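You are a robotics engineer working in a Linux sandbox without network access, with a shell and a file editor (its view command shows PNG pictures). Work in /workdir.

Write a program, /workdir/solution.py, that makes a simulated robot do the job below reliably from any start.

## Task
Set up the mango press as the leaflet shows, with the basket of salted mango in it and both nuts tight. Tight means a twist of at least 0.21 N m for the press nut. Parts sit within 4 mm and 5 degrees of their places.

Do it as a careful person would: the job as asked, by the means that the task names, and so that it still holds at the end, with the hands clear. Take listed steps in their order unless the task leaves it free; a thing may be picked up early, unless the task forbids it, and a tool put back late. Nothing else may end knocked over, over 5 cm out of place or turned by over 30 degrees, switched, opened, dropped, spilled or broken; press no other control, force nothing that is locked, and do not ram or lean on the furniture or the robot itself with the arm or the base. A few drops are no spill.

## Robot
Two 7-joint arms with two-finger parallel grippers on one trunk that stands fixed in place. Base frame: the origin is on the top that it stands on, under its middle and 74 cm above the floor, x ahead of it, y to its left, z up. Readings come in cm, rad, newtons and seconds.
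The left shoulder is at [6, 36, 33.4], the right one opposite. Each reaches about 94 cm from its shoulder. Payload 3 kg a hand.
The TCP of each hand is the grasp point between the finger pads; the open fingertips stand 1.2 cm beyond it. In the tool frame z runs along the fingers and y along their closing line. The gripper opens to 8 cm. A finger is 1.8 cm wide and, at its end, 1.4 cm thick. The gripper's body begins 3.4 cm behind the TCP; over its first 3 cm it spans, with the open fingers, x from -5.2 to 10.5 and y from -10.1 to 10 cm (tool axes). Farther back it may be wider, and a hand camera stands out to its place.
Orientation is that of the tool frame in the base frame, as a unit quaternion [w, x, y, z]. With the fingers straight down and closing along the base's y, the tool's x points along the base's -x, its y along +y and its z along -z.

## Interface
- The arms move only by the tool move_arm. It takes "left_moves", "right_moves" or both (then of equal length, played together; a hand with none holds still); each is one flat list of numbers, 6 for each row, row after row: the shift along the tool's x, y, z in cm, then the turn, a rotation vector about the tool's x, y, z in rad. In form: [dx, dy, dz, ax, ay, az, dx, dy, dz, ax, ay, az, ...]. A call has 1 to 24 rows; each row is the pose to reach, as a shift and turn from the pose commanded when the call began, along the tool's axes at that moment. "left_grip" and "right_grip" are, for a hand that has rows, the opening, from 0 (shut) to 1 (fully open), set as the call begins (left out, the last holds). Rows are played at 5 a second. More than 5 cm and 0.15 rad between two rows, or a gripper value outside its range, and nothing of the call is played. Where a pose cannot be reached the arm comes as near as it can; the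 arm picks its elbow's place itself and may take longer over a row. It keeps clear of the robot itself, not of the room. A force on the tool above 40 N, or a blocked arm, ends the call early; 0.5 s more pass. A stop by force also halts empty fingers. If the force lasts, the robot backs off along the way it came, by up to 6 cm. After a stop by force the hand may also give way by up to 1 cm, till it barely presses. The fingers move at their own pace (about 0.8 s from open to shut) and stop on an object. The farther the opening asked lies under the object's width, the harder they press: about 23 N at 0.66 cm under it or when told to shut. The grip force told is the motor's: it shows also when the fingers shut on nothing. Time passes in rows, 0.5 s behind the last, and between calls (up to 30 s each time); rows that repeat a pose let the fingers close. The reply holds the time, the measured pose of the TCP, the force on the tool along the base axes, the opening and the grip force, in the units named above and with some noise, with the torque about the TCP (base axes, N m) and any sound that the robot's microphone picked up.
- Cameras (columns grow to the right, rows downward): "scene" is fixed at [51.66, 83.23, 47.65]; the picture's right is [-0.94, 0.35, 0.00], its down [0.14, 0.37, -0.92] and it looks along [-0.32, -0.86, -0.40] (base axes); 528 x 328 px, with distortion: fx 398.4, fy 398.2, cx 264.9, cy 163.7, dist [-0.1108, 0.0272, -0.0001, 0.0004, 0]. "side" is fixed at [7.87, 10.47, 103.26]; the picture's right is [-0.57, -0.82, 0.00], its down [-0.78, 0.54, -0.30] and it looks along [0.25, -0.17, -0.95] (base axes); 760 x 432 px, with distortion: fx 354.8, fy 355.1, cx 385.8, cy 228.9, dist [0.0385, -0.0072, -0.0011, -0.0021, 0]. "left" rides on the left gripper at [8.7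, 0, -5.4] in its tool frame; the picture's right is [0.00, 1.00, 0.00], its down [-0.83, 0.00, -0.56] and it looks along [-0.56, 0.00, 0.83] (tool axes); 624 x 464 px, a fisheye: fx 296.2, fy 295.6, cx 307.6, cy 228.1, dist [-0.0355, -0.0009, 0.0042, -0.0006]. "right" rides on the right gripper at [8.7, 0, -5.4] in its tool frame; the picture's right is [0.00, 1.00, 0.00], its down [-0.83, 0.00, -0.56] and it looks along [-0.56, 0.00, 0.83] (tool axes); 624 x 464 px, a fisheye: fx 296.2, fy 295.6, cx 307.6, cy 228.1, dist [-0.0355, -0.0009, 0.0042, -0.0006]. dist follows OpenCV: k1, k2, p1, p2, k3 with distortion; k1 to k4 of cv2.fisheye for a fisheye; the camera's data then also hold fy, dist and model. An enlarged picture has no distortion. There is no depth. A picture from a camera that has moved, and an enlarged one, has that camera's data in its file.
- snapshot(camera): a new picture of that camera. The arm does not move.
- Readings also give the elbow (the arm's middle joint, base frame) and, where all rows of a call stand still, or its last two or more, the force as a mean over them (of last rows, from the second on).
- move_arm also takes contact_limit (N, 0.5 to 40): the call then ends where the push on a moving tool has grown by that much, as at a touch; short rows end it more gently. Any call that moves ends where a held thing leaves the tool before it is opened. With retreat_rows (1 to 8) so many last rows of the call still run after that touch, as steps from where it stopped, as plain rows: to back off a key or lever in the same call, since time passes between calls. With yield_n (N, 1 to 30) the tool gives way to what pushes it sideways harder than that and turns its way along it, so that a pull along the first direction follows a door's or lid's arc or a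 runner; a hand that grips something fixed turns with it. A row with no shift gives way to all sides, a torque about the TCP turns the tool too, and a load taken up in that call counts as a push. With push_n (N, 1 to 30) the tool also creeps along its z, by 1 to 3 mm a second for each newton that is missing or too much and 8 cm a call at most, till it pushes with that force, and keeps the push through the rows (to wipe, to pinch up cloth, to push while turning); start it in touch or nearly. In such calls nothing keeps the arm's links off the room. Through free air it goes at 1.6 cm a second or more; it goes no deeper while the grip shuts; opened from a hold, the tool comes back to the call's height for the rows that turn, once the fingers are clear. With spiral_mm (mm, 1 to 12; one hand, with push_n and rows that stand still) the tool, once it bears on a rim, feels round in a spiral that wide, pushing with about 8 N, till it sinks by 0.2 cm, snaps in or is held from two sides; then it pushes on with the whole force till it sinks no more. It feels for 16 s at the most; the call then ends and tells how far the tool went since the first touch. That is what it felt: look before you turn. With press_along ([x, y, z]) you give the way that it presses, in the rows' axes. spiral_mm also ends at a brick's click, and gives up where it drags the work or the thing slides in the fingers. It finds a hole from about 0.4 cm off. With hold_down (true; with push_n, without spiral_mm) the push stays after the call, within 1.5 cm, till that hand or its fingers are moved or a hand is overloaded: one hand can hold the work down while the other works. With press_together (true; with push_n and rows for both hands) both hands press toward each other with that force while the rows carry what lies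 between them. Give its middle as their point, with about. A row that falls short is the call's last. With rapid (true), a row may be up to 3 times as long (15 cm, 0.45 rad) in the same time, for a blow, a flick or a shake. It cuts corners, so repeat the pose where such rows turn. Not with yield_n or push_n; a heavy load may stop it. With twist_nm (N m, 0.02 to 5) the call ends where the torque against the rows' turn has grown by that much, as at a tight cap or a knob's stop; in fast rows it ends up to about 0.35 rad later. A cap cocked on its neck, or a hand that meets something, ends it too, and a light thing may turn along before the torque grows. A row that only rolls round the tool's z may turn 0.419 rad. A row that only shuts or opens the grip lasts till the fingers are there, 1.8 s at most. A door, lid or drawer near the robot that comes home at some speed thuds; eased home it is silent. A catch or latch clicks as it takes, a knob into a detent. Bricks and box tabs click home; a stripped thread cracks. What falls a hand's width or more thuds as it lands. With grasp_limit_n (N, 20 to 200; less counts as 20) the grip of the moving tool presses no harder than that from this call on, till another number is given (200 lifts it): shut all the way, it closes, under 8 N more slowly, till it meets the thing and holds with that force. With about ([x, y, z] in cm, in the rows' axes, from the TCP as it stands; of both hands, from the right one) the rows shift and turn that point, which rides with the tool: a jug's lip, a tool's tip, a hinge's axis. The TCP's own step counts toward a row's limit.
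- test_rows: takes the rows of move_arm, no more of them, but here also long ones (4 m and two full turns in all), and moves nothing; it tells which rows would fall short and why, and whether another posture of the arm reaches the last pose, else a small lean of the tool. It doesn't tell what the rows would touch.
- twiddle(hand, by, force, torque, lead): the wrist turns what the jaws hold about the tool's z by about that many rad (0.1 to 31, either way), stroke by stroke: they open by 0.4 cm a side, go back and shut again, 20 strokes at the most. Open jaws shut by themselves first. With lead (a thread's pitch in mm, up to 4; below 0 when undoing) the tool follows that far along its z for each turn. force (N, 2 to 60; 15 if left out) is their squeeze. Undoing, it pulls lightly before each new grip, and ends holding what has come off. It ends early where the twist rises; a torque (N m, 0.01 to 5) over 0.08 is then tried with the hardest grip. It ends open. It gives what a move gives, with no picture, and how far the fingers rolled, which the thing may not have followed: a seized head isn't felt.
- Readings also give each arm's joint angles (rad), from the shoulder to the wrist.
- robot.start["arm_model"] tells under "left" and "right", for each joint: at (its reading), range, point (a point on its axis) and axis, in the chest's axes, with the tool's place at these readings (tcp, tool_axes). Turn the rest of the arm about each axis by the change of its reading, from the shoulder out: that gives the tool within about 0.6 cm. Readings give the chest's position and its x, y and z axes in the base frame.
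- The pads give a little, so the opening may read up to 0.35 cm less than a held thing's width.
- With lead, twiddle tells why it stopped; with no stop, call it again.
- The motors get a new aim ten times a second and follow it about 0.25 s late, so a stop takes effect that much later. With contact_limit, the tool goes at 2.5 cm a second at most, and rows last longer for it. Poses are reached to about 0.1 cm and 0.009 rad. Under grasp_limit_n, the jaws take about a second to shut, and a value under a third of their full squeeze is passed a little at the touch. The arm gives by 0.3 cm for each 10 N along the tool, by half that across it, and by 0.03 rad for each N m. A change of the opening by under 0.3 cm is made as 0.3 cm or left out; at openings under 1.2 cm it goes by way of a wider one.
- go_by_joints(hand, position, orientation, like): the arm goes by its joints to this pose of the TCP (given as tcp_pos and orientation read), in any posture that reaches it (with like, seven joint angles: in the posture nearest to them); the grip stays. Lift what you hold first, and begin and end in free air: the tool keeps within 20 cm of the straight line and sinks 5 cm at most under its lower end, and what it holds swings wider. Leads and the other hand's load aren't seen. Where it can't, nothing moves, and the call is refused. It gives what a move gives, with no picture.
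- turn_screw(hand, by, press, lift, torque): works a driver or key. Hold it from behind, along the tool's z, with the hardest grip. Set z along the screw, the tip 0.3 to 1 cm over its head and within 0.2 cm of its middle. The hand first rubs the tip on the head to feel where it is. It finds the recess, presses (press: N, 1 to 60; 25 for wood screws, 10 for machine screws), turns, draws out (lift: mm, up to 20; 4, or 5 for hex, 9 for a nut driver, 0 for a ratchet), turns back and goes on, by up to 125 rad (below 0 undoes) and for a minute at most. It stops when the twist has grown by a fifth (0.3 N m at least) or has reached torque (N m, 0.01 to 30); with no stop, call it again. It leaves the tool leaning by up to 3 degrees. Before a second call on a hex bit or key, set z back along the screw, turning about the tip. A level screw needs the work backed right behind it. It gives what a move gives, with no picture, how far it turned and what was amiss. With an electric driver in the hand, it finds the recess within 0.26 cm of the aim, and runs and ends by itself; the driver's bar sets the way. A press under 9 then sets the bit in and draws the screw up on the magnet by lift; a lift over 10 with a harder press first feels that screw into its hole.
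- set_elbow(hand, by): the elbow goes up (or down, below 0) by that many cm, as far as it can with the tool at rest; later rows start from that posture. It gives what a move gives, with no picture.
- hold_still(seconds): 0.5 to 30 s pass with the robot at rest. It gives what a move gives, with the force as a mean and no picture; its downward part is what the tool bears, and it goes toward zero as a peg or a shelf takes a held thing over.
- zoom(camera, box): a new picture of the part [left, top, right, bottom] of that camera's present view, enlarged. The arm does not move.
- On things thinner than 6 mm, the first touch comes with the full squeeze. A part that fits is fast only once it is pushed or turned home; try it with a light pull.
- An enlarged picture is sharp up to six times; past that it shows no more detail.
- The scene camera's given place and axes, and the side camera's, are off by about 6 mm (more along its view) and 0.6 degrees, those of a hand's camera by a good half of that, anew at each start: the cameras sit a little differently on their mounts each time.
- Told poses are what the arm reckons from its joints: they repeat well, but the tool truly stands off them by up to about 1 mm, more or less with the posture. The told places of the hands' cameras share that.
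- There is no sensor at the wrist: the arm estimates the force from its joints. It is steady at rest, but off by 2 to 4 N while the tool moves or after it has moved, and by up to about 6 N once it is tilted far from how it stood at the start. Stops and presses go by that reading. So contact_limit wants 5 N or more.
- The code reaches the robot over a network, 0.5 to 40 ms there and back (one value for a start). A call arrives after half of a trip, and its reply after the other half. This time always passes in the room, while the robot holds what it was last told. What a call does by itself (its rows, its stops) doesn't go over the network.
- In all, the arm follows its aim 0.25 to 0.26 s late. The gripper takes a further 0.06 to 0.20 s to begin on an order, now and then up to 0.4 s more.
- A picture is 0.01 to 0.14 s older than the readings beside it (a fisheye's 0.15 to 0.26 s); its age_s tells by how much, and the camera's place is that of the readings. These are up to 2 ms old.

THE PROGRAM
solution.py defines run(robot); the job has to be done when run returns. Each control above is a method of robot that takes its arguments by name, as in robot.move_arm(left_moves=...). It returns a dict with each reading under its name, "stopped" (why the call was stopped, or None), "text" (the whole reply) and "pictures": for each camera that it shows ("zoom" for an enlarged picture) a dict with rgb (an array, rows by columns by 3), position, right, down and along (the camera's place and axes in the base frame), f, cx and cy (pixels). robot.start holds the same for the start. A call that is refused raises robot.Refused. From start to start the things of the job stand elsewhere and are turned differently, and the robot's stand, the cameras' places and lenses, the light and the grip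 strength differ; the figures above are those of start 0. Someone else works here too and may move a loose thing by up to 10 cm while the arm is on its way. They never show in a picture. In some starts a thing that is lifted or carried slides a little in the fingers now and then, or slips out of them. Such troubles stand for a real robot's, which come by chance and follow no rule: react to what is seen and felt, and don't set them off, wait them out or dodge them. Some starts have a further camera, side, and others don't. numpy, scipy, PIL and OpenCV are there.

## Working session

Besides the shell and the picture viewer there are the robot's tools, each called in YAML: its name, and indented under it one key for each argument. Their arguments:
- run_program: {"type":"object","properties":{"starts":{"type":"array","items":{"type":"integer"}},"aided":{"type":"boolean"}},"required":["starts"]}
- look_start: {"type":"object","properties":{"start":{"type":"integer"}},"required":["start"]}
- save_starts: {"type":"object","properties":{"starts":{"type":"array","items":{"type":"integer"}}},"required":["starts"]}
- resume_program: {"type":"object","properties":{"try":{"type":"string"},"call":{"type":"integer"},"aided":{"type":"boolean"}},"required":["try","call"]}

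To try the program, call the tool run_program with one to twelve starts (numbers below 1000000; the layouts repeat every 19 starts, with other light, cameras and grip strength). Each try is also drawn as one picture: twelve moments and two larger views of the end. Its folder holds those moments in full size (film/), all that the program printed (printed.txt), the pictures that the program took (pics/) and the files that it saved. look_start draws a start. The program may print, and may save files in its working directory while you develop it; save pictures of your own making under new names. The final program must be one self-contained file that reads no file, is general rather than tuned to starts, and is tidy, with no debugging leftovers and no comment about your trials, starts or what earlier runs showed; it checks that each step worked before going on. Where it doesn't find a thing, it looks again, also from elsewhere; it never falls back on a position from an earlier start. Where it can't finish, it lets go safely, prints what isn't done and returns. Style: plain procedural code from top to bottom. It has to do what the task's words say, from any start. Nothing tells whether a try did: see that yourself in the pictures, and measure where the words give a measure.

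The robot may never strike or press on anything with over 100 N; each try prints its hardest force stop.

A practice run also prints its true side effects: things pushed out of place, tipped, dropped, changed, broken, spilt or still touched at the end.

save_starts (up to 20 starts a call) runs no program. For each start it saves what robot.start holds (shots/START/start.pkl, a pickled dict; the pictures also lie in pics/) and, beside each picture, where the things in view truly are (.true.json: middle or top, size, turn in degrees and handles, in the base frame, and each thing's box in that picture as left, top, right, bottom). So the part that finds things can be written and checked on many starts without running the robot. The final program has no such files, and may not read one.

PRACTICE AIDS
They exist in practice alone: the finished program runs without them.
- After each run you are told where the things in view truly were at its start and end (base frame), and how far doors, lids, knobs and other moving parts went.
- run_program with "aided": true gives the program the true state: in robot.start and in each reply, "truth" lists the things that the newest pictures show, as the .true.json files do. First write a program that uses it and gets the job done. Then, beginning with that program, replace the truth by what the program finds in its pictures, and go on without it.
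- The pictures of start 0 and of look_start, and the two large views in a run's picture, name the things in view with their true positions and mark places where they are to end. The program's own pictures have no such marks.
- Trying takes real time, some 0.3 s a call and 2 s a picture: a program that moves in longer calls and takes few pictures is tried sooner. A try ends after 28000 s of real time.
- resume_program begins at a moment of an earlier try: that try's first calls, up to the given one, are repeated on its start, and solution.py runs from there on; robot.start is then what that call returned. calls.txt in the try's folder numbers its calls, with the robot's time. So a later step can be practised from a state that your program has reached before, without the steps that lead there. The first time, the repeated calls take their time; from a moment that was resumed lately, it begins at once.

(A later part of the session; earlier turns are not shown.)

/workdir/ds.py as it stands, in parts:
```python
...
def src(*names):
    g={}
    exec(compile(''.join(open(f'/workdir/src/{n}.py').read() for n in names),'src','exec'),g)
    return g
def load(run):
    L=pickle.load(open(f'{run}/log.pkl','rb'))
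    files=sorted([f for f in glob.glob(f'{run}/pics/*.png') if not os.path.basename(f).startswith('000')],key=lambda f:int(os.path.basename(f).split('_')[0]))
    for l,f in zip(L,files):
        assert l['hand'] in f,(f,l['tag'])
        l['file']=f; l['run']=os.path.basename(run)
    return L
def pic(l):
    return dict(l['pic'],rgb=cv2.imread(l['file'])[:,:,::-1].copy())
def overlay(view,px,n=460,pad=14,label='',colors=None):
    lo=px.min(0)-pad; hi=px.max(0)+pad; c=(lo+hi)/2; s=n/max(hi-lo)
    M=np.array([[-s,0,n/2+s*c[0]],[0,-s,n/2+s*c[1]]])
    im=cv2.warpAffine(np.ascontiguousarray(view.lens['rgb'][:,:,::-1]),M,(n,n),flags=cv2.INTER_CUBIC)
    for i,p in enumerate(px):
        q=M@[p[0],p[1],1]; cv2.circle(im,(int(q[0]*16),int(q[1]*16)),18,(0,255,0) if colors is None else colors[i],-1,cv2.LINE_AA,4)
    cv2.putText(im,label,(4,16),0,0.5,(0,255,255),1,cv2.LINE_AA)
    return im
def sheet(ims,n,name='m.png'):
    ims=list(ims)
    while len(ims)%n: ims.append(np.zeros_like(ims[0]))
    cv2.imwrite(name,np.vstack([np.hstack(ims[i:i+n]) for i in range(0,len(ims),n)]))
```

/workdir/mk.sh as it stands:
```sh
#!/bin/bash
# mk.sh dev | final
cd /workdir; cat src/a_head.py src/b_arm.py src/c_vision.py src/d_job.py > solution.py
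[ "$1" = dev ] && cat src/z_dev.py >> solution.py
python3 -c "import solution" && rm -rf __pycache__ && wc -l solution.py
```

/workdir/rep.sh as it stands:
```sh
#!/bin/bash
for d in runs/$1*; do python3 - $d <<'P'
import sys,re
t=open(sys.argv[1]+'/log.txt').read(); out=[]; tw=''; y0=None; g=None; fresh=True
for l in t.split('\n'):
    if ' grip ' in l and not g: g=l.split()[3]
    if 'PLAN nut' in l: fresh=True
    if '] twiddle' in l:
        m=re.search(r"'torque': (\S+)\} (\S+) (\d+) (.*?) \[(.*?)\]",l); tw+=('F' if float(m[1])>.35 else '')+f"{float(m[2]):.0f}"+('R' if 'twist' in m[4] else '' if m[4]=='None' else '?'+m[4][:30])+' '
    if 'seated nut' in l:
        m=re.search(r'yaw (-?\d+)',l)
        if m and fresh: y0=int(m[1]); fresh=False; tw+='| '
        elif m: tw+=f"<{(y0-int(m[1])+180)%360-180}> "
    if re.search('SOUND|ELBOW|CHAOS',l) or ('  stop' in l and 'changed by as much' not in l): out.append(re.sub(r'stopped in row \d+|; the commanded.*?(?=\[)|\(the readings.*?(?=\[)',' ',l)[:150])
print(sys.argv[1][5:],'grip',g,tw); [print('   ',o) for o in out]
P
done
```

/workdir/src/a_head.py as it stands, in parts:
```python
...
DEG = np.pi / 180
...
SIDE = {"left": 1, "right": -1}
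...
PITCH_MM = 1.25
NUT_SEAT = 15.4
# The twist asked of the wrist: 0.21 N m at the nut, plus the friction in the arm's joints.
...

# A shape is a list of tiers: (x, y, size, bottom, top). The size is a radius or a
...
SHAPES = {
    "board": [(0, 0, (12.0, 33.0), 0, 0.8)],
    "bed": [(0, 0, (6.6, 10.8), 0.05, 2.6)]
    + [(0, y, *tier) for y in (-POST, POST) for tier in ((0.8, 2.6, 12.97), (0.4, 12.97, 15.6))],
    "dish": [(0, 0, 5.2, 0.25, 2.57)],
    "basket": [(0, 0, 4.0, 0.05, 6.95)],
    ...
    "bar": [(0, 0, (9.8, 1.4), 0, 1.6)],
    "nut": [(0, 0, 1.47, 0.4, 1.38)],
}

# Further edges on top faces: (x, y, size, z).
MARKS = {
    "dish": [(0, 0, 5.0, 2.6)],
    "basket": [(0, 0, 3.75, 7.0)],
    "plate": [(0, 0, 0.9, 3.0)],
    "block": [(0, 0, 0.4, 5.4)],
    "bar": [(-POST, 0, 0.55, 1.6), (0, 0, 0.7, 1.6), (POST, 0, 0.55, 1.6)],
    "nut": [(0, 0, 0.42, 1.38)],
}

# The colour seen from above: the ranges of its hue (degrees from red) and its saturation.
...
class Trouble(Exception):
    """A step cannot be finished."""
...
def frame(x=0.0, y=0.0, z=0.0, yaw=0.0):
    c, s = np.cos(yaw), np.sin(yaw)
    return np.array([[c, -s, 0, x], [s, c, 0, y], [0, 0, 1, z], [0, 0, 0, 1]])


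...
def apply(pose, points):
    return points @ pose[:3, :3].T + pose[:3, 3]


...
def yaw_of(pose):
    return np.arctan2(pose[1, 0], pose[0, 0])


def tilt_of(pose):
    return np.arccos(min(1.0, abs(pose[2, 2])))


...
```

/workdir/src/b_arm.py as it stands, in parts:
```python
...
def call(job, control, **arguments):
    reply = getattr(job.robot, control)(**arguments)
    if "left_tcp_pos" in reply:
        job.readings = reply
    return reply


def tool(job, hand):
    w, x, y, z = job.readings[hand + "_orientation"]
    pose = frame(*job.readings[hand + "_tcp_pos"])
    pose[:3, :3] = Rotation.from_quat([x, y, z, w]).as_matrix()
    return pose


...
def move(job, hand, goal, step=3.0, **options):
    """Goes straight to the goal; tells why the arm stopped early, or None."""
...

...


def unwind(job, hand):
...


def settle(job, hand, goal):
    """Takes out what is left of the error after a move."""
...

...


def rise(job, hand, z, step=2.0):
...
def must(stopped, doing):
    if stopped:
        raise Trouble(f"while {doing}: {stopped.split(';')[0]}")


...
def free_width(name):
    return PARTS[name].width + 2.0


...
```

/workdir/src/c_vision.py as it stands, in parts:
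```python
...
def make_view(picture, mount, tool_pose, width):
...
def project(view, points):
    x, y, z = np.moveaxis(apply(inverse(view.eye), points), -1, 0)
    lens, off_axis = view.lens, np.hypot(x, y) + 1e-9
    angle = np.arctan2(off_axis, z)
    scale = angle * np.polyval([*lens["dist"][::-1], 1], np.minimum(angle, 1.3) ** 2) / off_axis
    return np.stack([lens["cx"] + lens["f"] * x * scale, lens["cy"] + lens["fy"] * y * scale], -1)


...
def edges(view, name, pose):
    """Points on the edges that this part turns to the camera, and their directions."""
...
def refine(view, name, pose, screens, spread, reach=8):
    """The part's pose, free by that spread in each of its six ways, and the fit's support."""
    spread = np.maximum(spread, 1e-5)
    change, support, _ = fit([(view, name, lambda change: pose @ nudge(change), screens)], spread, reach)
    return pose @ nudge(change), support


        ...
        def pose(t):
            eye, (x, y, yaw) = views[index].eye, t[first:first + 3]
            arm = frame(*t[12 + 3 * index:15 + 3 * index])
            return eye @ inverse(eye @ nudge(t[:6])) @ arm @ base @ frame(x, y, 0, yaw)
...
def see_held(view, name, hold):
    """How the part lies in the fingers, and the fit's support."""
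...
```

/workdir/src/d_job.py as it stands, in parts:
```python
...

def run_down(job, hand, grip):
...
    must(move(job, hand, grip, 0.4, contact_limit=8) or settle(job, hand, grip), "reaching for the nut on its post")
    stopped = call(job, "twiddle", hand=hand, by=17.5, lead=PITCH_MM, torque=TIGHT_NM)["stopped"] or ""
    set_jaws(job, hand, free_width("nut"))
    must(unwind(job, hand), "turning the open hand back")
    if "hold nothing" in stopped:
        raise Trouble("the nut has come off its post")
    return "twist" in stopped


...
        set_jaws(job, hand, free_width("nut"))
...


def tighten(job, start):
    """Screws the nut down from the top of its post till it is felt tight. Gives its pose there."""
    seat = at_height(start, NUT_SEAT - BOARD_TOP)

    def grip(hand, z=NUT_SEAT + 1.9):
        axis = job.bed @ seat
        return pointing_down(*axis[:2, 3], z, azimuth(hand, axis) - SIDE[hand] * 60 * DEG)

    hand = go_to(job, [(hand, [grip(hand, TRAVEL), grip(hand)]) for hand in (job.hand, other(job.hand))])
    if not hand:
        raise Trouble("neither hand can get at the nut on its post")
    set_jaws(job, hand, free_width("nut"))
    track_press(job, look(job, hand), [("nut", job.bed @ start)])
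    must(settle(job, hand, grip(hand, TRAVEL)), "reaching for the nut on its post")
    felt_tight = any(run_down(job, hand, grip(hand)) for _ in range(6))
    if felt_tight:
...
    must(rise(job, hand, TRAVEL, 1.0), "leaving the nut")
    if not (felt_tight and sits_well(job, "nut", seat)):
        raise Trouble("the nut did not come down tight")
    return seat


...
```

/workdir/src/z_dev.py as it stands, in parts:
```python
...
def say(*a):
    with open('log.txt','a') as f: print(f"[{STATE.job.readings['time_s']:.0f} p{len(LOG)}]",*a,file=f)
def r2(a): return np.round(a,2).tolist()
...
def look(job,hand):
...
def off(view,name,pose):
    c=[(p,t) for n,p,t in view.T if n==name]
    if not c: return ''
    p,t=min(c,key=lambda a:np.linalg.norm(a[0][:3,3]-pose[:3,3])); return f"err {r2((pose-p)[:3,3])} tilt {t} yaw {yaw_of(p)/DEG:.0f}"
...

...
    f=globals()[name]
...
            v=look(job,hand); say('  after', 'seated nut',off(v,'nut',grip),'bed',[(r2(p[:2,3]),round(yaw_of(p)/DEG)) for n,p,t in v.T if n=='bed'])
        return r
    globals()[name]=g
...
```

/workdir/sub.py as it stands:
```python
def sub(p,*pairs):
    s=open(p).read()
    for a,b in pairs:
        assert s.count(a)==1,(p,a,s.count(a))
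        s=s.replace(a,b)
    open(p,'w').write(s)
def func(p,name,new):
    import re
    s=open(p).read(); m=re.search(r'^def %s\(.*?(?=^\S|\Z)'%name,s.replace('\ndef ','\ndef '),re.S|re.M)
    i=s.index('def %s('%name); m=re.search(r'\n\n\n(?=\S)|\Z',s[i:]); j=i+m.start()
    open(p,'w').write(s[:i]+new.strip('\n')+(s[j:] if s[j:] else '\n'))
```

```bash
cd /workdir
python3 - <<'P'
from sub import sub,func
sub('src/a_head.py',
 ('''# Twists as the wrist reads them: one that shows 0.21 N m at the nut, and a firmer one for a margin.
TIGHT_NM, FIRM_NM = 0.28, 0.4
''','''# The twist asked of the wrist: 0.21 N m at the nut, plus the friction in the arm's joints.
TIGHT_NM = 0.28
'''))
func('src/b_arm.py','unwind','''
def roll(job, hand, angle):
    """Turns the hand briskly about its own axis."""
    angles = np.linspace(0, angle, 2 + int(abs(angle) / 0.41))[1:]
    rows = [float(value) for each in angles for value in (0, 0, 0, 0, 0, each)]
    return call(job, "move_arm", **{hand + "_moves": rows})["stopped"]


def unwind(job, hand):
    """Rolls the hand till its last joint is in the middle of its range."""
    return roll(job, hand, SIDE[hand] * (job.readings[hand + "_joint angles"][6] + 45 * DEG))
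''')
func('src/b_arm.py','set_jaws','''
def set_jaws(job, hand, width, force=200):
    """Opens or shuts the fingers where the hand stands, with that force at the most."""
    order = {hand + "_moves": [0.0] * 6, hand + "_grip": float(np.clip(width / 8, 0, 1))}
    call(job, "move_arm", grasp_limit_n=force, **order)
''')
func('src/d_job.py','turn_nut','''
def run_down(job, hand, grip):
    """Turns the nut on by a few turns. Tells whether the twist rose to that of a tight nut."""
    must(move(job, hand, grip, 0.4, contact_limit=8) or settle(job, hand, grip), "reaching for the nut on its post")
    stopped = call(job, "twiddle", hand=hand, by=17.5, lead=PITCH_MM, torque=TIGHT_NM)["stopped"] or ""
    set_jaws(job, hand, free_width("nut"))
    must(unwind(job, hand), "turning the open hand back")
    if "hold nothing" in stopped:
        raise Trouble("the nut has come off its post")
    return "twist" in stopped


def snug_up(job, hand, grip):
    """Adds a margin with quick strokes, which pass on more twist than slow ones before the pads slip."""
    for stroke in range(6):
        start = grip @ frame(yaw=-0.17 * stroke)
        must(move(job, hand, start) or settle(job, hand, start), "reaching for the nut on its post")
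        set_jaws(job, hand, 0, force=30)
        stopped = roll(job, hand, 2.0)
        set_jaws(job, hand, free_width("nut"))
        must(stopped or unwind(job, hand), "snugging the nut up")
''')
sub('src/d_job.py',
 ('any(turn_nut(job, hand, grip(hand), 17.5, TIGHT_NM) for _ in range(6))','any(run_down(job, hand, grip(hand)) for _ in range(6))'),
 ('turn_nut(job, hand, grip(hand), 6.0, FIRM_NM)','snug_up(job, hand, grip(hand))'))
s=open('src/z_dev.py').read()
s=s[:s.index('_turn_nut=turn_nut')]+'''
def after(name):
    f=globals()[name]
    def g(job,hand,grip):
        r=f(job,hand,grip)
        if STATE.truth is not None and (r or name=='snug_up'):
            v=look(job,hand); say('  after', 'seated nut',off(v,'nut',grip),'bed',[(r2(p[:2,3]),round(yaw_of(p)/DEG)) for n,p,t in v.T if n=='bed'])
        return r
    globals()[name]=g
after('run_down'); after('snug_up')
'''
open('src/z_dev.py','w').write(s)
P
grep -n "set_jaws" src/[b-d]*.py | grep -v "^.*:    *set_jaws" ; ./mk.sh dev
```

```text
src/b_arm.py:111:def set_jaws(job, hand, width, force=200):
1184 solution.py
```

run_program:
  starts: [41,37,57,59,60,62,69,73]
  aided: true

```text
start 41: the program ran to its end; ended at 2065 s after 616 calls; force stops 0; side effects: none; picture: runs/032_start41/film.png
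truly, at the start (base frame, cm): brine dish middle [38.2, 22.8, 2.1], turned -90.0 degrees; mango basket middle [38.8, -16.2, 4.3], turned -90.0 degrees; pressing plate middle [26.0, 21.8, 2.3], turned -90.0 degrees; pressure block middle [22.2, 13.8, 3.5], turned -158.0 degrees; press bar middle [23.8, -18.9, 1.6], turned -90.0 degrees; press nut middle [22.4, -3.8, 1.5], turned 80.0 degrees; press nut middle [30.5, -25.7, 1.5], turned -90.0 degrees; mango press leaflet middle [56.8, -4.5, 13.3], turned -89.0 degrees; press bed middle [33.0, 3.3, 8.6], turned -90.0 degrees
truly, at the end (base frame, cm): brine dish middle [32.6, 3.3, 4.2], turned -82.0 degrees; mango basket middle [32.6, 3.3, 6.8], turned -93.0 degrees; pressing plate middle [32.5, 3.3, 10.0], turned -68.0 degrees; pressure block middle [32.5, 3.2, 12.0], turned -111.0 degrees; press bar middle [32.6, 3.2, 14.6], turned -93.0 degrees; press nut middle [32.2, -4.5, 16.1], turned -46.0 degrees; press nut middle [33.0, 11.0, 16.1], turned -102.0 degrees; mango press leaflet middle [56.8, -4.5, 13.3], turned -89.0 degrees
Trying the nut again: the nut did not come down tight.
Trying the nut again: the nut did not come down tight.
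Trying the nut again: the nut did not come down tight.
The mango press is set up, and both nuts are tight.

start 37: the program ran to its end; ended at 978 s after 481 calls; force stops 0; side effects: none; picture: runs/032_start37/film.png
truly, at the start (base frame, cm): brine dish middle [33.2, 27.8, 2.1], turned -90.0 degrees; mango basket middle [33.7, -9.5, 4.3], turned -111.0 degrees; pressing plate middle [22.2, 24.8, 2.3], turned -76.0 degrees; pressure block middle [31.6, 37.1, 3.5], turned -137.0 degrees; press bar middle [17.3, -17.4, 1.6], turned 109.0 degrees; press nut middle [25.0, -12.5, 1.5], turned -75.0 degrees; press nut middle [31.4, -22.1, 1.5], turned 158.0 degrees; mango press leaflet middle [55.3, 9.6, 13.3], turned -90.0 degrees; press bed middle [28.0, 8.3, 8.6], turned -90.0 degrees; press work board middle [28.0, 8.3, 0.4], turned -90.0 degrees
truly, at the end (base frame, cm): brine dish middle [27.8, 8.3, 4.2], turned -78.0 degrees; mango basket middle [27.9, 8.3, 6.8], turned -22.0 degrees; pressing plate middle [27.8, 8.3, 10.0], turned -38.0 degrees; pressure block middle [27.9, 8.3, 12.0], turned -143.0 degrees; press bar middle [27.8, 8.3, 14.6], turned 89.0 degrees; press nut middle [27.7, 0.5, 16.1], turned -93.0 degrees; press nut middle [28.0, 16.1, 16.1], turned -135.0 degrees; mango press leaflet middle [55.3, 9.6, 13.3], turned -90.0 degrees
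The mango press is set up, and both nuts are tight.

start 57: the program ran to its end; ended at 940 s after 485 calls; force stops 0; side effects: none; picture: runs/032_start57/film.png
truly, at the start (base frame, cm): brine dish middle [38.2, 22.8, 2.1], turned -90.0 degrees; mango basket middle [38.8, -16.2, 4.3], turned -90.0 degrees; pressing plate middle [26.0, 23.5, 2.3], turned 113.0 degrees; pressure block middle [41.0, 32.1, 3.5], turned -174.0 degrees; press bar middle [23.8, -18.9, 1.6], turned -90.0 degrees; press nut middle [28.8, -26.6, 1.5], turned 44.0 degrees; press nut middle [41.6, -27.4, 1.5], turned -121.0 degrees; mango press leaflet middle [58.2, 4.0, 13.3], turned -86.0 degrees; press bed middle [33.0, 3.3, 8.6], turned -90.0 degrees; press work board middle [33.0, 3.3, 0.4], turned -90.0 degrees
truly, at the end (base frame, cm): brine dish middle [33.0, 3.3, 4.2], turned -122.0 degrees; mango basket middle [33.0, 3.3, 6.8], turned -89.0 degrees; pressing plate middle [33.0, 3.3, 10.0], turned 121.0 degrees; pressure block middle [33.0, 3.3, 12.0], turned 151.0 degrees; press bar middle [33.0, 3.2, 14.6], turned -90.0 degrees; press nut middle [33.0, 11.1, 16.1], turned 30.0 degrees; press nut middle [33.0, -4.5, 16.1], turned -107.0 degrees; mango press leaflet middle [58.2, 4.0, 13.3], turned -86.0 degrees
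The mango press is set up, and both nuts are tight.

start 59: the program ran to its end; ended at 996 s after 510 calls; force stops 0; side effects: none; picture: runs/032_start59/film.png
truly, at the start (base frame, cm): brine dish middle [38.2, 17.8, 2.1], turned -90.0 degrees; mango basket middle [38.8, -21.2, 4.3], turned -90.0 degrees; pressing plate middle [23.8, 16.2, 2.3], turned -34.0 degrees; pressure block middle [23.0, 27.1, 3.5], turned -172.0 degrees; press bar middle [23.8, -23.9, 1.6], turned -90.0 degrees; press nut middle [28.6, -21.6, 1.5], turned -103.0 degrees; press nut middle [40.9, -32.0, 1.5], turned -165.0 degrees; mango press leaflet middle [59.6, 3.6, 13.3], turned -95.0 degrees; press bed middle [33.0, -1.7, 8.6], turned -90.0 degrees; press work board middle [33.0, -1.7, 0.4], turned -90.0 degrees
truly, at the end (base frame, cm): brine dish middle [33.0, -1.8, 4.2], turned -166.0 degrees; mango basket middle [33.0, -1.8, 6.8], turned -62.0 degrees; pressing plate middle [33.1, -1.7, 10.0], turned -10.0 degrees; pressure block middle [33.1, -1.8, 12.0], turned -164.0 degrees; press bar middle [33.0, -1.8, 14.6], turned -91.0 degrees; press nut middle [32.8, -9.5, 16.1], turned -104.0 degrees; press nut middle [33.1, 6.1, 16.1], turned -117.0 degrees; mango press leaflet middle [59.6, 3.6, 13.3], turned -95.0 degrees
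Trying the bar again: the bar has been moved.
The mango press is set up, and both nuts are tight.

start 60: the program ran to its end; ended at 950 s after 488 calls; force stops 0; side effects: none; picture: runs/032_start60/film.png
truly, at the start (base frame, cm): brine dish middle [38.2, 22.8, 2.1], turned -90.0 degrees; mango basket middle [38.8, -16.2, 4.3], turned -90.0 degrees; pressing plate middle [26.0, 21.8, 2.3], turned -90.0 degrees; pressure block middle [22.2, 13.8, 3.5], turned -158.0 degrees; press bar middle [23.8, -18.9, 1.6], turned -90.0 degrees; press nut middle [22.4, -3.8, 1.5], turned 80.0 degrees; press nut middle [30.5, -25.7, 1.5], turned -90.0 degrees; mango press leaflet middle [56.8, -4.5, 13.3], turned -89.0 degrees; press bed middle [33.0, 3.3, 8.6], turned -90.0 degrees; press work board middle [33.0, 3.3, 0.4], turned -90.0 degrees
truly, at the end (base frame, cm): brine dish middle [32.8, 3.4, 4.2], turned -79.0 degrees; mango basket middle [32.9, 3.3, 6.8], turned -92.0 degrees; pressing plate middle [32.9, 3.4, 10.0], turned -101.0 degrees; pressure block middle [32.9, 3.4, 12.0], turned 137.0 degrees; press bar middle [32.8, 3.3, 14.6], turned -92.0 degrees; press nut middle [32.6, -4.4, 16.1], turned -29.0 degrees; press nut middle [33.1, 11.1, 16.1], turned -100.0 degrees; mango press leaflet middle [56.8, -4.5, 13.3], turned -89.0 degrees
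Trying the plate again: the plate has been moved.
The mango press is set up, and both nuts are tight.

start 62: the program ran to its end; ended at 958 s after 493 calls; force stops 0; side effects: none; picture: runs/032_start62/film.png
truly, at the start (base frame, cm): brine dish middle [38.2, 22.8, 2.1], turned -90.0 degrees; mango basket middle [38.8, -16.2, 4.3], turned -90.0 degrees; pressing plate middle [26.5, 19.8, 2.3], turned 81.0 degrees; pressure block middle [22.1, 10.9, 3.5], turned -45.0 degrees; press bar middle [23.8, -26.6, 1.6], turned 55.0 degrees; press nut middle [23.1, -2.6, 1.5], turned 125.0 degrees; press nut middle [33.6, -26.1, 1.5], turned 171.0 degrees; mango press leaflet middle [57.9, 9.7, 13.3], turned -89.0 degrees; press bed middle [33.0, 3.3, 8.6], turned -90.0 degrees; press work board middle [33.0, 3.3, 0.4], turned -90.0 degrees
truly, at the end (base frame, cm): brine dish middle [32.9, 3.3, 4.2], turned -77.0 degrees; mango basket middle [33.0, 3.3, 6.8], turned -89.0 degrees; pressing plate middle [33.0, 3.3, 10.0], turned 106.0 degrees; pressure block middle [33.0, 3.3, 12.0], turned 4.0 degrees; press bar middle [32.9, 3.3, 14.6], turned 90.0 degrees; press nut middle [32.9, -4.5, 16.1], turned 13.0 degrees; press nut middle [33.0, 11.1, 16.1], turned 156.0 degrees; mango press leaflet middle [57.9, 9.7, 13.3], turned -89.0 degrees
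The mango press is set up, and both nuts are tight.

start 69: the program ran to its end; ended at 1259 s after 722 calls; force stops 0; side effects: none; picture: runs/032_start69/film.png
truly, at the start (base frame, cm): brine dish middle [38.2, 22.8, 2.1], turned -90.0 degrees; mango basket middle [38.8, -16.2, 4.3], turned -90.0 degrees; pressing plate middle [23.4, 20.7, 2.3], turned -173.0 degrees; pressure block middle [35.0, 33.3, 3.5], turned 157.0 degrees; press bar middle [21.7, -26.1, 1.6], turned -48.0 degrees; press nut middle [23.9, -10.8, 1.5], turned 155.0 degrees; press nut middle [39.2, -25.6, 1.5], turned 177.0 degrees; mango press leaflet middle [58.2, 11.3, 13.3], turned -93.0 degrees; press bed middle [33.0, 3.3, 8.6], turned -90.0 degrees; press work board middle [33.0, 3.3, 0.4], turned -90.0 degrees
truly, at the end (base frame, cm): brine dish middle [33.0, 3.6, 4.2], turned -124.0 degrees; mango basket middle [33.0, 3.5, 6.8], turned -94.0 degrees; pressing plate middle [33.0, 3.5, 10.0], turned -148.0 degrees; pressure block middle [33.1, 3.5, 12.0], turned 167.0 degrees; press bar middle [33.0, 3.5, 14.6], turned -90.0 degrees; press nut middle [32.8, -4.6, 17.0], turned -151.0 degrees; press nut middle [33.0, 11.4, 16.1], turned -123.0 degrees; mango press leaflet middle [58.2, 11.3, 13.3], turned -93.0 degrees
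Trying the nut again: the nut is no longer where it was.
Trying the nut again: while lifting the nut: stopped in row 10 (left hand): the held thing left the tool.
Trying the nut again: the nut has been moved.
Trying the nut again: while reaching for the nut: stopped in row 6 (left hand): the force on the tool changed by as much as was asked.
Trying the nut again: while reaching for the nut: stopped in row 6 (left hand): the force on the tool changed by as much as was asked.
Trying the nut again: the nut does not sit in its place.
Trying the nut again: the nut was not found.
Trying the nut again: while going to look at the board: stopped in row 19 (right hand): the arm was blocked (forearm on something outside).
Trying the nut again: the nut was not found.
Trying the nut again: the nut was not found.
Trying the nut again: while going to look at the board: stopped in row 18 (right hand): the arm was blocked (forearm on something outside).
Trying the nut again: while going to look at the board: stopped in row 18 (right hand): the arm was blocked (forearm on something outside).
Trying the nut again: while going to look at the board: stopped in row 19 (right hand): the arm was blocked (forearm on something outside).
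Trying the nut again: while going to look at the board: stopped in row 18 (right hand): the arm was blocked (forearm on something outside).
Trying the nut again: while going to look at the board: stopped in row 19 (right hand): the arm was blocked (forearm on something outside).
Stopped: while going to look at the board: stopped in row 18 (right hand): the arm was blocked (forearm on something outside). Not done: nut.

start 73: the program ran to its end; ended at 1013 s after 479 calls; force stops 0; side effects: none; picture: runs/032_start73/film.png
truly, at the start (base frame, cm): brine dish middle [38.4, 22.0, 2.1], turned 11.0 degrees; mango basket middle [38.8, -16.2, 4.3], turned -90.0 degrees; pressing plate middle [23.4, 21.2, 2.3], turned -5.0 degrees; pressure block middle [21.9, 10.6, 3.5], turned 175.0 degrees; press bar middle [23.8, -18.9, 1.6], turned -90.0 degrees; press nut middle [30.0, -13.2, 1.5], turned -90.0 degrees; press nut middle [29.8, -21.4, 1.5], turned -150.0 degrees; mango press leaflet middle [60.6, -4.4, 13.3], turned -91.0 degrees; press bed middle [33.0, 3.3, 8.6], turned -90.0 degrees; press work board middle [33.0, 3.3, 0.4], turned -90.0 degrees
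truly, at the end (base frame, cm): brine dish middle [32.9, 3.3, 4.2], turned -63.0 degrees; mango basket middle [32.8, 3.3, 6.8], turned -61.0 degrees; pressing plate middle [32.8, 3.2, 10.0], turned 5.0 degrees; pressure block middle [32.8, 3.2, 12.0], turned -135.0 degrees; press bar middle [32.9, 3.3, 14.6], turned -91.0 degrees; press nut middle [32.9, -4.5, 16.1], turned -89.0 degrees; press nut middle [33.0, 11.1, 16.1], turned -155.0 degrees; mango press leaflet middle [60.6, -4.4, 13.3], turned -91.0 degrees
The mango press is set up, and both nuts are tight.
```

```bash
cd /workdir; ./rep.sh 032 | cut -c1-330 | grep -v blocked; awk '/PLAN nut/{n++} n>=2' runs/032_start69/log.txt | sed -e "s/{'hand': //; s/'lead.*'torque'//; s/stopped in row [0-9]*//" | grep -v twiddle | cut -c1-190 | head -90
```

```text
032_start37 grip 20.9 | 18 18 7R <10> <15> <15> | 18 18 10 0R <15> <18> <18> 
032_start41 grip 20.1 | 18 18 16 11 9 14 <13> 16 6 1R <14> <15> <15> | 18 18 11 15 4 15 <28> 7 12 6 8 8 9 <31> 6R <31> <31> <31> 
032_start57 grip 39.4 | 18 18 3R <9> <16> <16> | 18 18 9R <57> <62> <62> 
032_start59 grip 30.5 | 18 18 5R <13> <20> <20> | 18 18 11R <12> <16> <16> 
    [356 p42]   stop move_arm   (left hand): it sank and bears again, or is held from two sides [33.02, -1.71, 15.16] [-1.5, 0.5, 1.1]
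032_start60 grip 20.9 | 18 18 6R <14> <18> <18> | 18 18 8R <12> <18> <18> 
032_start62 grip 44.1 | 18 18 4R <13> <17> <17> | 18 18 3R <13> <17> <17> 
    [333 p40]   stop move_arm   (left hand): it sank and bears again, or is held from two sides [32.96, 3.11, 15.15] [0.2, -1.0, -1.6]
032_start69 grip 28.7 18 18 15 13R | <0> <0> <0> <0> <0> <0> <0> <0> <0> <0> <0> <0> <0> <0> <0> <0> <0> <0> <0> <0> <0> <0> <0> <0> <0> <0> <0> <0> <0> <0> <0> <0> 
    [374 p42]   stop move_arm   (left hand): the held thing left the tool [23.94, -10.73, 15.84] [0.5, -2.4, -0.8]
    [374 p42] SOUND heard: thud
    [1024 p83] ELBOW gap 1.0 [1.7, -47.7, 63.6] [43.62, -26.61, 33.65]
    [1026 p83] ELBOW gap 1.0 [1.7, -47.7, 63.6] [43.61, -26.61, 33.64]
    [1163 p104] ELBOW gap 0.7 [2.39, -47.98, 63.59] [42.5, -23.95, 33.04]
    [1164 p104] ELBOW gap 0.7 [2.39, -47.98, 63.59] [42.5, -23.94, 33.05]
    [1182 p107] ELBOW gap 0.8 [2.5, -47.9, 63.58] [42.75, -24.24, 33.23]
    [1183 p107] ELBOW gap 0.8 [2.5, -47.9, 63.58] [42.74, -24.24, 33.22]
    [1199 p110] ELBOW gap -0.3 [3.1, -49.01, 63.19] [42.74, -24.3, 33.08]
    [1200 p110] ELBOW gap -0.2 [3.0, -48.91, 63.21] [42.72, -24.25, 33.09]
    [1218 p113] ELBOW gap 0.8 [2.31, -47.9, 63.59] [42.49, -23.84, 33.02]
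    [1219 p113] ELBOW gap 0.8 [2.31, -47.9, 63.59] [42.5, -23.84, 33.03]
    [1236 p116] ELBOW gap 0.9 [2.41, -47.8, 63.6] [42.72, -24.24, 33.05]
    [1238 p116] ELBOW gap 0.8 [2.4, -47.91, 63.59] [42.72, -24.24, 33.05]
    [1255 p119] ELBOW gap 0.7 [2.31, -47.99, 63.59] [42.33, -23.65, 32.95]
032_start73 grip 24.3 | 18 18 4R <11> <16> <16> | 18 18 14 4R <11> <14> <14> 
[348 p40] PLAN nut left [23.77, -10.82, 2.15] -100 -> -90 lean 0 cost 4.7 room 1.4
[354 p41]   locate nut [23.85, -10.74, 0.8] 0.7 err [-0.05, 0.06, -0.0] tilt 0 yaw 155
[365 p42]   locate nut [23.83, -10.76, 0.8] 0.57 err [-0.07, 0.04, 0.0] tilt 0 yaw 155
[371 p42]   grip 29.6 2.86
[374 p42]   stop move_arm  (left hand): the held thing left the tool; the commanded pose is now the measured one [23.94, -10.73, 15.84] [0.5, -2.4, -0.8]
[374 p42] SOUND heard: thud
[374 p42] LET GO while lifting the nut:  (left hand): the held thing left the tool
[378 p42] PLAN nut left [23.83, -10.76, 2.15] -100 -> -90 lean 0 cost 4.4 room 1.3
[382 p43]   locate nut [23.84, -10.75, 0.8] 0.0 
[382 p43] LET GO the nut has been moved
[382 p43] PLAN nut left [18.4, -6.98, 1.35] -95 -> -90 lean 0 cost 4.5 room 1.3
[387 p44]   locate nut [18.32, -6.93, 0.0] 0.66 
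[397 p45]   locate nut [18.37, -6.69, -0.02] 0.5 
[399 p45]   stop move_arm  (left hand): the force on the tool changed by as much as was asked; the commanded pose now li [18.45, -6.85, 2.01] [1.1, -0.4, -2.1]
[399 p45] LET GO while reaching for the nut:  (left hand): the force on the tool changed by as much as was asked
[410 p47] stock False [('nut', [41.23, -18.74, 0.8])]
[419 p48] stock False [('nut', [41.23, -18.74, 0.8])]
[424 p49] stock True [('nut', [41.23, -18.74, 0.8]), ('nut', [18.42, -6.83, 0.0])]
[424 p49] PLAN nut right [41.23, -18.74, 2.15] 0 -> 90 lean 0 cost 4.3 room 1.9
[430 p49] go_by_joints  
[434 p50]   locate nut [41.19, -18.8, 0.8] 0.73 
[446 p51]   locate nut [41.28, -18.79, 0.81] 0.61 
[452 p51]   grip 28.6 2.94
[460 p52]   held nut [-0.03, 0.02, 1.35] [-0.01, 0.05, 0.0] foot 19.68 0.67 open 2.93 
[460 p52]   press [32.96, 3.19, 0.81] -0.3 0.68 
[463 p53]   held nut [-0.01, 0.03, 1.32] [0.0, 0.1, -0.0] foot 17.3 0.64 open 2.91 
[463 p53]   press [32.95, 3.17, 0.86] -0.4 0.67 
[468 p53]   stop move_arm  (right hand): the force on the tool changed by as much as was asked; the commanded pose now l [33.01, 11.04, 17.56] [-0.7, 0.1, 2.1]
[469 p54]   held nut [-0.06, 0.06, 1.35] [0.01, -0.11, -0.0] foot 16.21 0.64 open 2.86 
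[472 p55]   press [32.98, 3.21, 0.88] -0.2 0.67 
[472 p55]   seated nut [-0.07, 0.06, 0.15] 0.5 0.69 
[476 p56]   press [32.99, 3.22, 0.79] -0.2 0.61 
[781 p56]   grip 29.2 2.93
[790 p56]   grip 29.1 2.86
[797 p56]   grip 28.8 2.9
[807 p56]   grip 28.8 2.91
[814 p56]   grip 29.8 2.86
[825 p56]   grip 29.2 2.9
[831 p57]   press [32.93, 3.45, 0.86] -0.2 0.63 
[831 p57]   seated nut [-0.05, 0.02, 0.09] 0.6 0.64 
[836 p57] go_by_joints  
[839 p57] PLAN nut left [18.42, -6.83, 1.35] -135 -> -120 lean 0 cost 5.0 room 1.3
[846 p58]   locate nut [18.41, -6.94, 0.0] 0.7 
[858 p59]   locate nut [18.6, -6.78, -0.02] 0.53 
[860 p59]   stop move_arm  (left hand): the force on the tool changed by as much as was asked; the commanded pose now li [18.61, -6.88, 2.03] [-1.4, -1.7, 2.0]
[860 p59] LET GO while reaching for the nut:  (left hand): the force on the tool changed by as much as was asked
[871 p61] stock False []
[880 p62] stock False []
[885 p63] stock True [('nut', [18.44, -6.81, 0.0])]
[893 p63] PLAN nut left [18.44, -6.81, 1.35] 0 -> -90 lean 0 cost 5.1 room 2.5
[898 p64]   locate nut [18.2, -7.09, 0.0] 0.71 
[910 p65]   locate nut [17.94, -7.05, -0.02] 0.48 
[916 p65]   grip 29.3 2.93
[924 p66]   held nut [-0.22, -0.04, 1.42] [0.02, 0.03, -0.0] foot 19.61 0.48 open 2.93 err [-0.04, 0.24, -0.19] tilt 179 yaw -150
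[924 p66]   press [32.93, 3.55, 0.77] -0.3 0.67 err [-0.07, -0.05, -0.03] tilt 0 yaw 0
[928 p67]   held nut [-0.27, -0.04, 1.48] [-0.0, -0.0, -0.0] foot 17.21 0.41 open 2.93 err [0.01, 0.18, -0.19] tilt 179 yaw -150
[928 p67]   press [32.94, 3.56, 0.8] -0.2 0.67 err [-0.06, -0.04, 0.0] tilt 0 yaw 0
[933 p67]   stop move_arm  (left hand): the force on the tool changed by as much as was asked; the commanded pose now li [32.93, -3.98, 17.74] [-1.1, 0.8, 1.1]
[934 p68]   held nut [-0.33, -0.04, 1.52] [-0.01, 0.07, 0.0] foot 16.22 0.43 open 2.93 err [-0.02, 0.1, -0.28] tilt 179 yaw -150
[937 p69]   press [32.94, 3.57, 0.8] -0.2 0.63 err [-0.06, -0.03, 0.0] tilt 0 yaw 0
[937 p69]   seated nut [0.05, 0.06, -0.04] 0.4 0.37 err [0.06, 0.41, -0.24] tilt 163 yaw -151
[942 p70]   press [32.92, 3.57, 0.75] -0.4 0.54 err [-0.08, -0.03, -0.05] tilt 0 yaw 0
[942 p70]   seated nut [-0.15, -0.07, -0.17] 0.5 0.33 err [0.14, 0.22, -0.42] tilt 163 yaw -151
[945 p70] go_by_joints  
[950 p71]   press [32.95, 3.61, 0.75] -0.3 0.56 err [-0.05, 0.01, -0.05] tilt 0 yaw 0
[950 p71]   seated nut [-0.1, 0.2, -0.05] 0.4 0.35 err [-0.09, 0.31, -0.3] tilt 163 yaw -151
[950 p71] LET GO the nut does not sit in its place
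[951 p72]   press [32.95, 3.61, 0.75] -0.3 0.55 err [-0.05, 0.01, -0.05] tilt 0 yaw 0
[951 p72]   seated nut [-0.1, 0.2, -0.04] 0.5 0.34 err [-0.1, 0.31, -0.29] tilt 163 yaw -151
[955 p73]   press [32.95, 3.6, 0.75] -0.4 0.53 err [-0.05, -0.0, -0.05] tilt 0 yaw 0
[955 p73]   seated nut [-0.13, -0.08, -0.21] 0.4 0.33 err [0.17, 0.27, -0.46] tilt 163 yaw -151
[960 p74]   press [32.95, 3.6, 0.74] -0.3 0.58 err [-0.05, 0.0, -0.06] tilt 0 yaw 0
[960 p74]   seated nut [-0.1, 0.19, -0.06] 0.4 0.35 err [-0.08, 0.3, -0.32] tilt 163 yaw -151
[969 p76] stock False []
[978 p77] stock False []
[983 p78] stock False []
[987 p78] go_by_joints  
[995 p79] stock False []
[1006 p80] stock False []
[1006 p80] LET GO the nut was not found
[1011 p81]   press [32.92, 3.48, 0.82] -0.0 0.61 err [-0.08, -0.12, 0.02] tilt 0 yaw 0
[1011 p81]   seated nut [0.0, 0.0, -0.0] 0.0 0.0 err [0.12, 0.28, -0.18] tilt 163 yaw -151
[1014 p82]   press [32.92, 3.51, 0.79] -0.2 0.58 err [-0.08, -0.09, -0.01] tilt 0 yaw 0
[1014 p82]   seated nut [-0.18, -0.1, -0.13] 0.3 0.4 err [0.18, 0.12, -0.34] tilt 163 yaw -151
[1019 p83]   press [32.87, 3.54, 0.75] -0.3 0.55 err [-0.13, -0.06, -0.05] tilt 0 yaw 0
[1019 p83]   seated nut [-0.07, 0.25, 0.05] 0.5 0.37 err [-0.22, 0.28, -0.2] tilt 163 yaw -151
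[1024 p83] ELBOW gap 1.0 [1.7, -47.7, 63.6] [43.62, -26.61, 33.65]
[1024 p83]   stop move_arm  (right hand): the arm was blocked (forearm on something outside); the commanded pose is now  [43.62, -26.61, 33.65] [-0.8, 1.4, -0.7]
[1024 p83] LET GO while going to look at the board:  (right hand): the arm was blocked (forearm on something outside)
[1026 p83] ELBOW gap 1.0 [1.7, -47.7, 63.6] [43.61, -26.61, 33.64]
```

```bash
cd /workdir
python3 - <<'P'
import ds,numpy as np,cv2
g=ds.src('a_head','b_arm','c_vision'); globals().update(g)
L=ds.load('runs/032_start69'); ims=[]
for i,P in ((41,(23.85,-10.75,1.5)),(42,(23.85,-10.75,1.5)),(52,None),(53,None),(44,(18.35,-6.9,.7)),(45,(18.35,-6.9,.7)),(66,None),(67,None)):
    l=L[i-1]; v=make_view(ds.pic(l),l['mount'],l['tool'],l['opening'])
    c=np.array(P) if P else apply(l['tool'],np.array([0,0,.6]))
    px=project(v,c+np.array([[a,b,0] for a in(-2.2,2.2) for b in (-2.2,2.2)]))
    ims.append(ds.overlay(v,px,n=340,pad=0,label=str(i)))
ds.sheet(ims,4)
P
```

```text
(no output)
```

View /workdir/m.png

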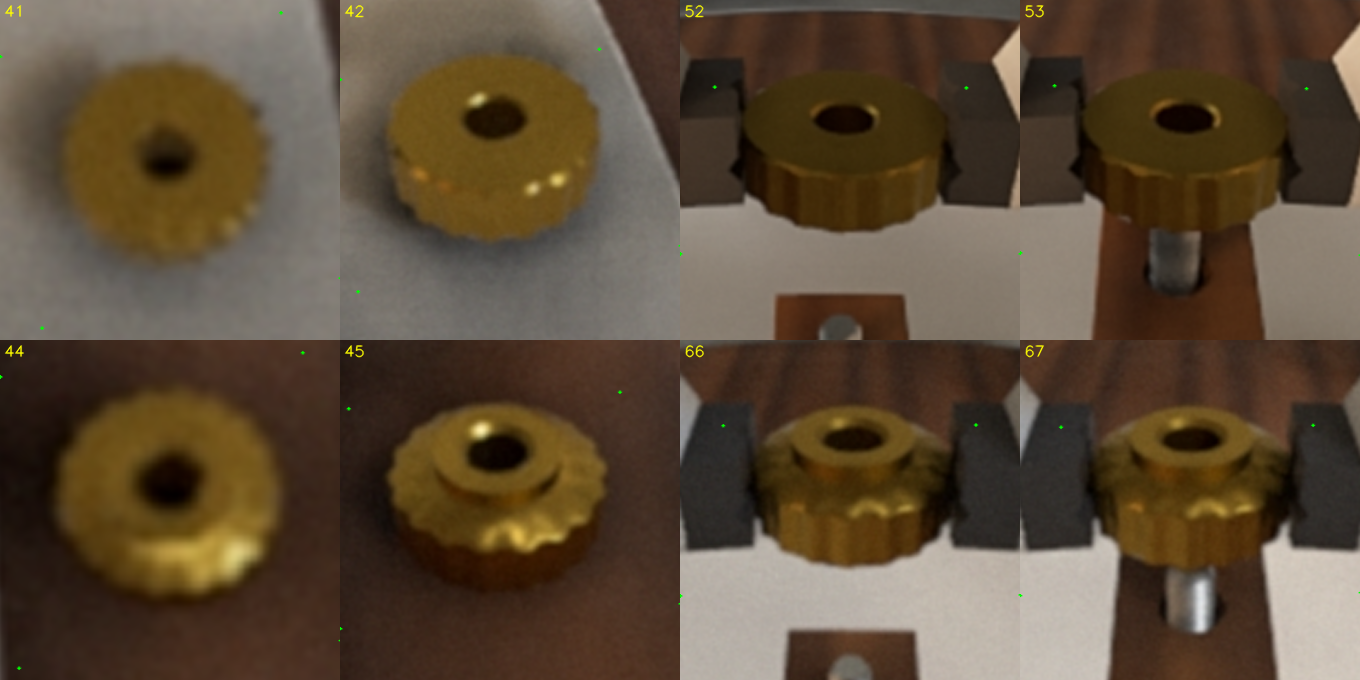

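```bash
cd /workdir && python3 - <<'P'
from sub import sub
sub('src/a_head.py',
 ('''    "nut": [(0, 0, 1.47, 0.4, 1.38)],
''','''    "nut": [(0, 0, 1.47, 0.4, 1.38)],
    "upturned nut": [(0, 0, 1.47, 0.03, 0.92), (0, 0, 0.85, 1.05, 1.38)],
'''),
 ('''    "nut": [(0, 0, 0.42, 1.38)],
''','''    "nut": [(0, 0, 0.42, 1.38)],
    "upturned nut": [(0, 0, 0.42, 1.38)],
'''))
P
cat > t_up.py <<'P'
import ds,numpy as np,cv2,glob,sys
g=ds.src('a_head','b_arm','c_vision'); globals().update(g)
rows=[]
for r in sorted(glob.glob('runs/02[1678]*')+glob.glob('runs/032*')):
    try: L=ds.load(r)
    except AssertionError: continue
    last=None
    for i,l in enumerate(L):
        if l['tag']=='line_up' and l['plan']['name']=='nut' and L[i-1]['tag']=='aim_grasp':
            v=make_view(ds.pic(l),l['mount'],l['tool'],l['opening'])
            h=[see_held(v,n,l['plan']['hold'])[1] for n in ('nut','upturned nut')]
            k=L[i-1]; v=make_view(ds.pic(k),k['mount'],k['tool'],k['opening'])
            f=[refine(v,n,l['plan']['place'],[],[0.25,0.25,0.03,0,0,0],14)[1] for n in ('nut','upturned nut')]
            rows.append((h[1]-h[0],f[1]-f[0],*h,*f,r[5:],i+1,round(tilt_of(l['tool'])/DEG)))
print(len(rows))
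for key in (0,1):
    for x in sorted(rows,key=lambda x:-x[key])[:6]: print(np.round(x[:6],2),x[6:])
    print()
P
python3 t_up.py; grep -E " (9[0-2][0-9]|101[0-9]|102[0-4]|88[0-9]|89[0-4])\.[0-9] s" runs/032_start69/calls.txt | sed 's/ s / /' | tr '\n' '|'; echo; grep twiddle runs/032_start41/calls.txt | tr '\n' '|'; grep -E "\] +seated nut" runs/032_start41/log.txt | cut -c1-120
```

```text
60
[-0.02 -0.05  0.48  0.46  0.49  0.44] ('032_start69', 66, 0)
[-0.22 -0.22  0.59  0.37  0.47  0.24] ('028_start45', 45, 10)
[-0.24 -0.24  0.59  0.35  0.48  0.23] ('027_start45', 58, 10)
[-0.25 -0.32  0.56  0.31  0.59  0.27] ('028_start66', 43, 10)
[-0.25 -0.35  0.61  0.36  0.58  0.23] ('032_start59', 57, 10)
[-0.25 -0.32  0.61  0.36  0.56  0.24] ('026_start37', 49, 10)

[-0.02 -0.05  0.48  0.46  0.49  0.44] ('032_start69', 66, 0)
[-0.22 -0.22  0.59  0.37  0.47  0.24] ('028_start45', 45, 10)
[-0.24 -0.24  0.59  0.35  0.48  0.23] ('027_start45', 58, 10)
[-0.26 -0.28  0.64  0.38  0.52  0.24] ('032_start37', 51, 10)
[-0.32 -0.28  0.61  0.29  0.54  0.26] ('027_start46', 41, 0)
[-0.31 -0.29  0.6   0.29  0.56  0.28] ('027_start53', 43, 0)

465 881.6 test_rows|466 884.1 move_arm|467 885.1 hold_still|468 885.2 snapshot|469 892.6 move_arm|470 892.7 test_rows|471 892.7 test_rows|476 904.1 move_arm|477 906.9 move_arm|478 907.6 move_arm|479 908.3 move_arm|480 909.1 move_arm|481 910.1 hold_still|482 910.1 snapshot|483 912.5 move_arm|484 913.3 move_arm|485 914.0 move_arm|486 914.8 move_arm|487 915.9 move_arm|488 919.2 move_arm|489 920.0 move_arm|490 923.2 move_arm|491 924.2 hold_still|492 924.3 snapshot|493 925.3 move_arm|494 926.8 move_arm|495 927.9 hold_still|496 927.9 snapshot|497 928.8 move_arm|498 929.5 move_arm|554 1010.6 hold_still|555 1010.6 snapshot|556 1010.8 test_rows|557 1013.3 move_arm|558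 1014.3 hold_still|559 1014.4 snapshot|560 1014.6 test_rows|561 1017.9 move_arm|562 1019.0 hold_still|563 1019.0 snapshot|564 1024.5 move_arm|
277 427.2 s twiddle|284 496.6 s twiddle|291 574.7 s twiddle|298 648.9 s twiddle|305 717.7 s twiddle|312 795.8 s twiddle|330 873.5 s twiddle|337 960.2 s twiddle|344 981.9 s twiddle|452 1157.6 s twiddle|459 1225.5 s twiddle|466 1295.0 s twiddle|473 1366.9 s twiddle|480 1436.7 s twiddle|487 1509.8 s twiddle|507 1587.3 s twiddle|514 1653.9 s twiddle|521 1725.9 s twiddle|527 1790.8 s twiddle|534 1857.0 s twiddle|541 1931.4 s twiddle|558 2001.4 s twiddle|[356 p44]   seated nut [0.01, -0.03, 0.15] 0.4 0.71 err [-0.11, 0.18, 0.15] tilt 0 yaw -85
[801 p46]   seated nut [-0.0, -0.03, -0.59] 0.2 0.64 err [-0.07, 0.18, 0.12] tilt 0 yaw -98
[1041 p50]   seated nut [-0.01, -0.05, 0.08] 0.5 0.65 err [-0.11, 0.14, 0.12] tilt 0 yaw -100
[1084 p56]   seated nut [0.06, -0.03, 0.16] 0.6 0.71 err [-0.13, 0.21, 0.21] tilt 0 yaw -15
[1515 p58]   seated nut [0.03, -0.06, -0.61] 0.3 0.64 err [-0.06, 0.23, 0.18] tilt 0 yaw -43
[1936 p60]   seated nut [0.06, -0.04, -0.59] 0.3 0.66 err [-0.1, 0.24, 0.19] tilt 0 yaw -46
[2062 p64]   seated nut [0.06, -0.04, 0.09] 0.5 0.71 err [-0.05, 0.17, 0.17] tilt 0 yaw -46
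```

```bash
cd /workdir && cat > t_up2.py <<'P'
import ds,numpy as np,cv2,glob,sys,itertools
g=ds.src('a_head','b_arm','c_vision'); globals().update(g)
L=ds.load('runs/032_start69')
V=[(make_view(ds.pic(L[i-1]),L[i-1]['mount'],L[i-1]['tool'],L[i-1]['opening']),i) for i in (45,59,65,66,67,68)]
hold=L[65]['plan']['hold']; spots={45:(18.37,-6.75),59:(18.55,-6.8),65:(17.98,-7.05)}
def score(p,show=False):
    r,b,t,rb,bb,tb,rh=p
    SHAPES['upturned nut']=[(0,0,r,b,t),(0,0,rb,bb,tb)]; MARKS['upturned nut']=[(0,0,rh,tb)]
    s=[]; ims=[]
    for v,i in V:
        if i<66: pose,k=refine(v,'upturned nut',frame(*spots[i]),[],[.25,.25,.03,0,0,0],14)
        else: h,k=see_held(v,'upturned nut',hold); pose=v.tool@h
        s.append(k)
        if show: ims.append(ds.overlay(v,project(v,apply(pose,edges(v,'upturned nut',pose)[0])),n=340,label=f'{i} {k:.2f}')); print(i,pose[:3,3].round(2))
    if show: ds.sheet(ims,3)
    return np.mean(s)
p=[1.47,.03,.8,.85,1.05,1.38,.42]; best=score(p)
for step in (0.1,0.05,0.05,0.025):
    for i in range(7):
        for d in (-step,step):
            q=list(p); q[i]+=d; s=score(q)
            if s>best: best,p=s,q
    print(np.round(p,3),round(best,3))
score(p,True)
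P
python3 t_up2.py
```

```text
[1.37 0.03 0.8  0.85 1.05 1.38 0.42] 0.392
[1.42 0.03 0.85 0.85 1.05 1.33 0.42] 0.419
[1.47 0.08 0.9  0.85 1.05 1.33 0.47] 0.475
[1.495 0.08  0.925 0.875 1.05  1.355 0.495] 0.547
45 [18.33 -7.09  0.03]
59 [18.32 -7.1   0.03]
65 [18.35 -7.07  0.03]
66 [32.87 -4.5  20.03]
67 [32.91 -4.19 17.7 ]
68 [32.88 -4.14 16.73]
```

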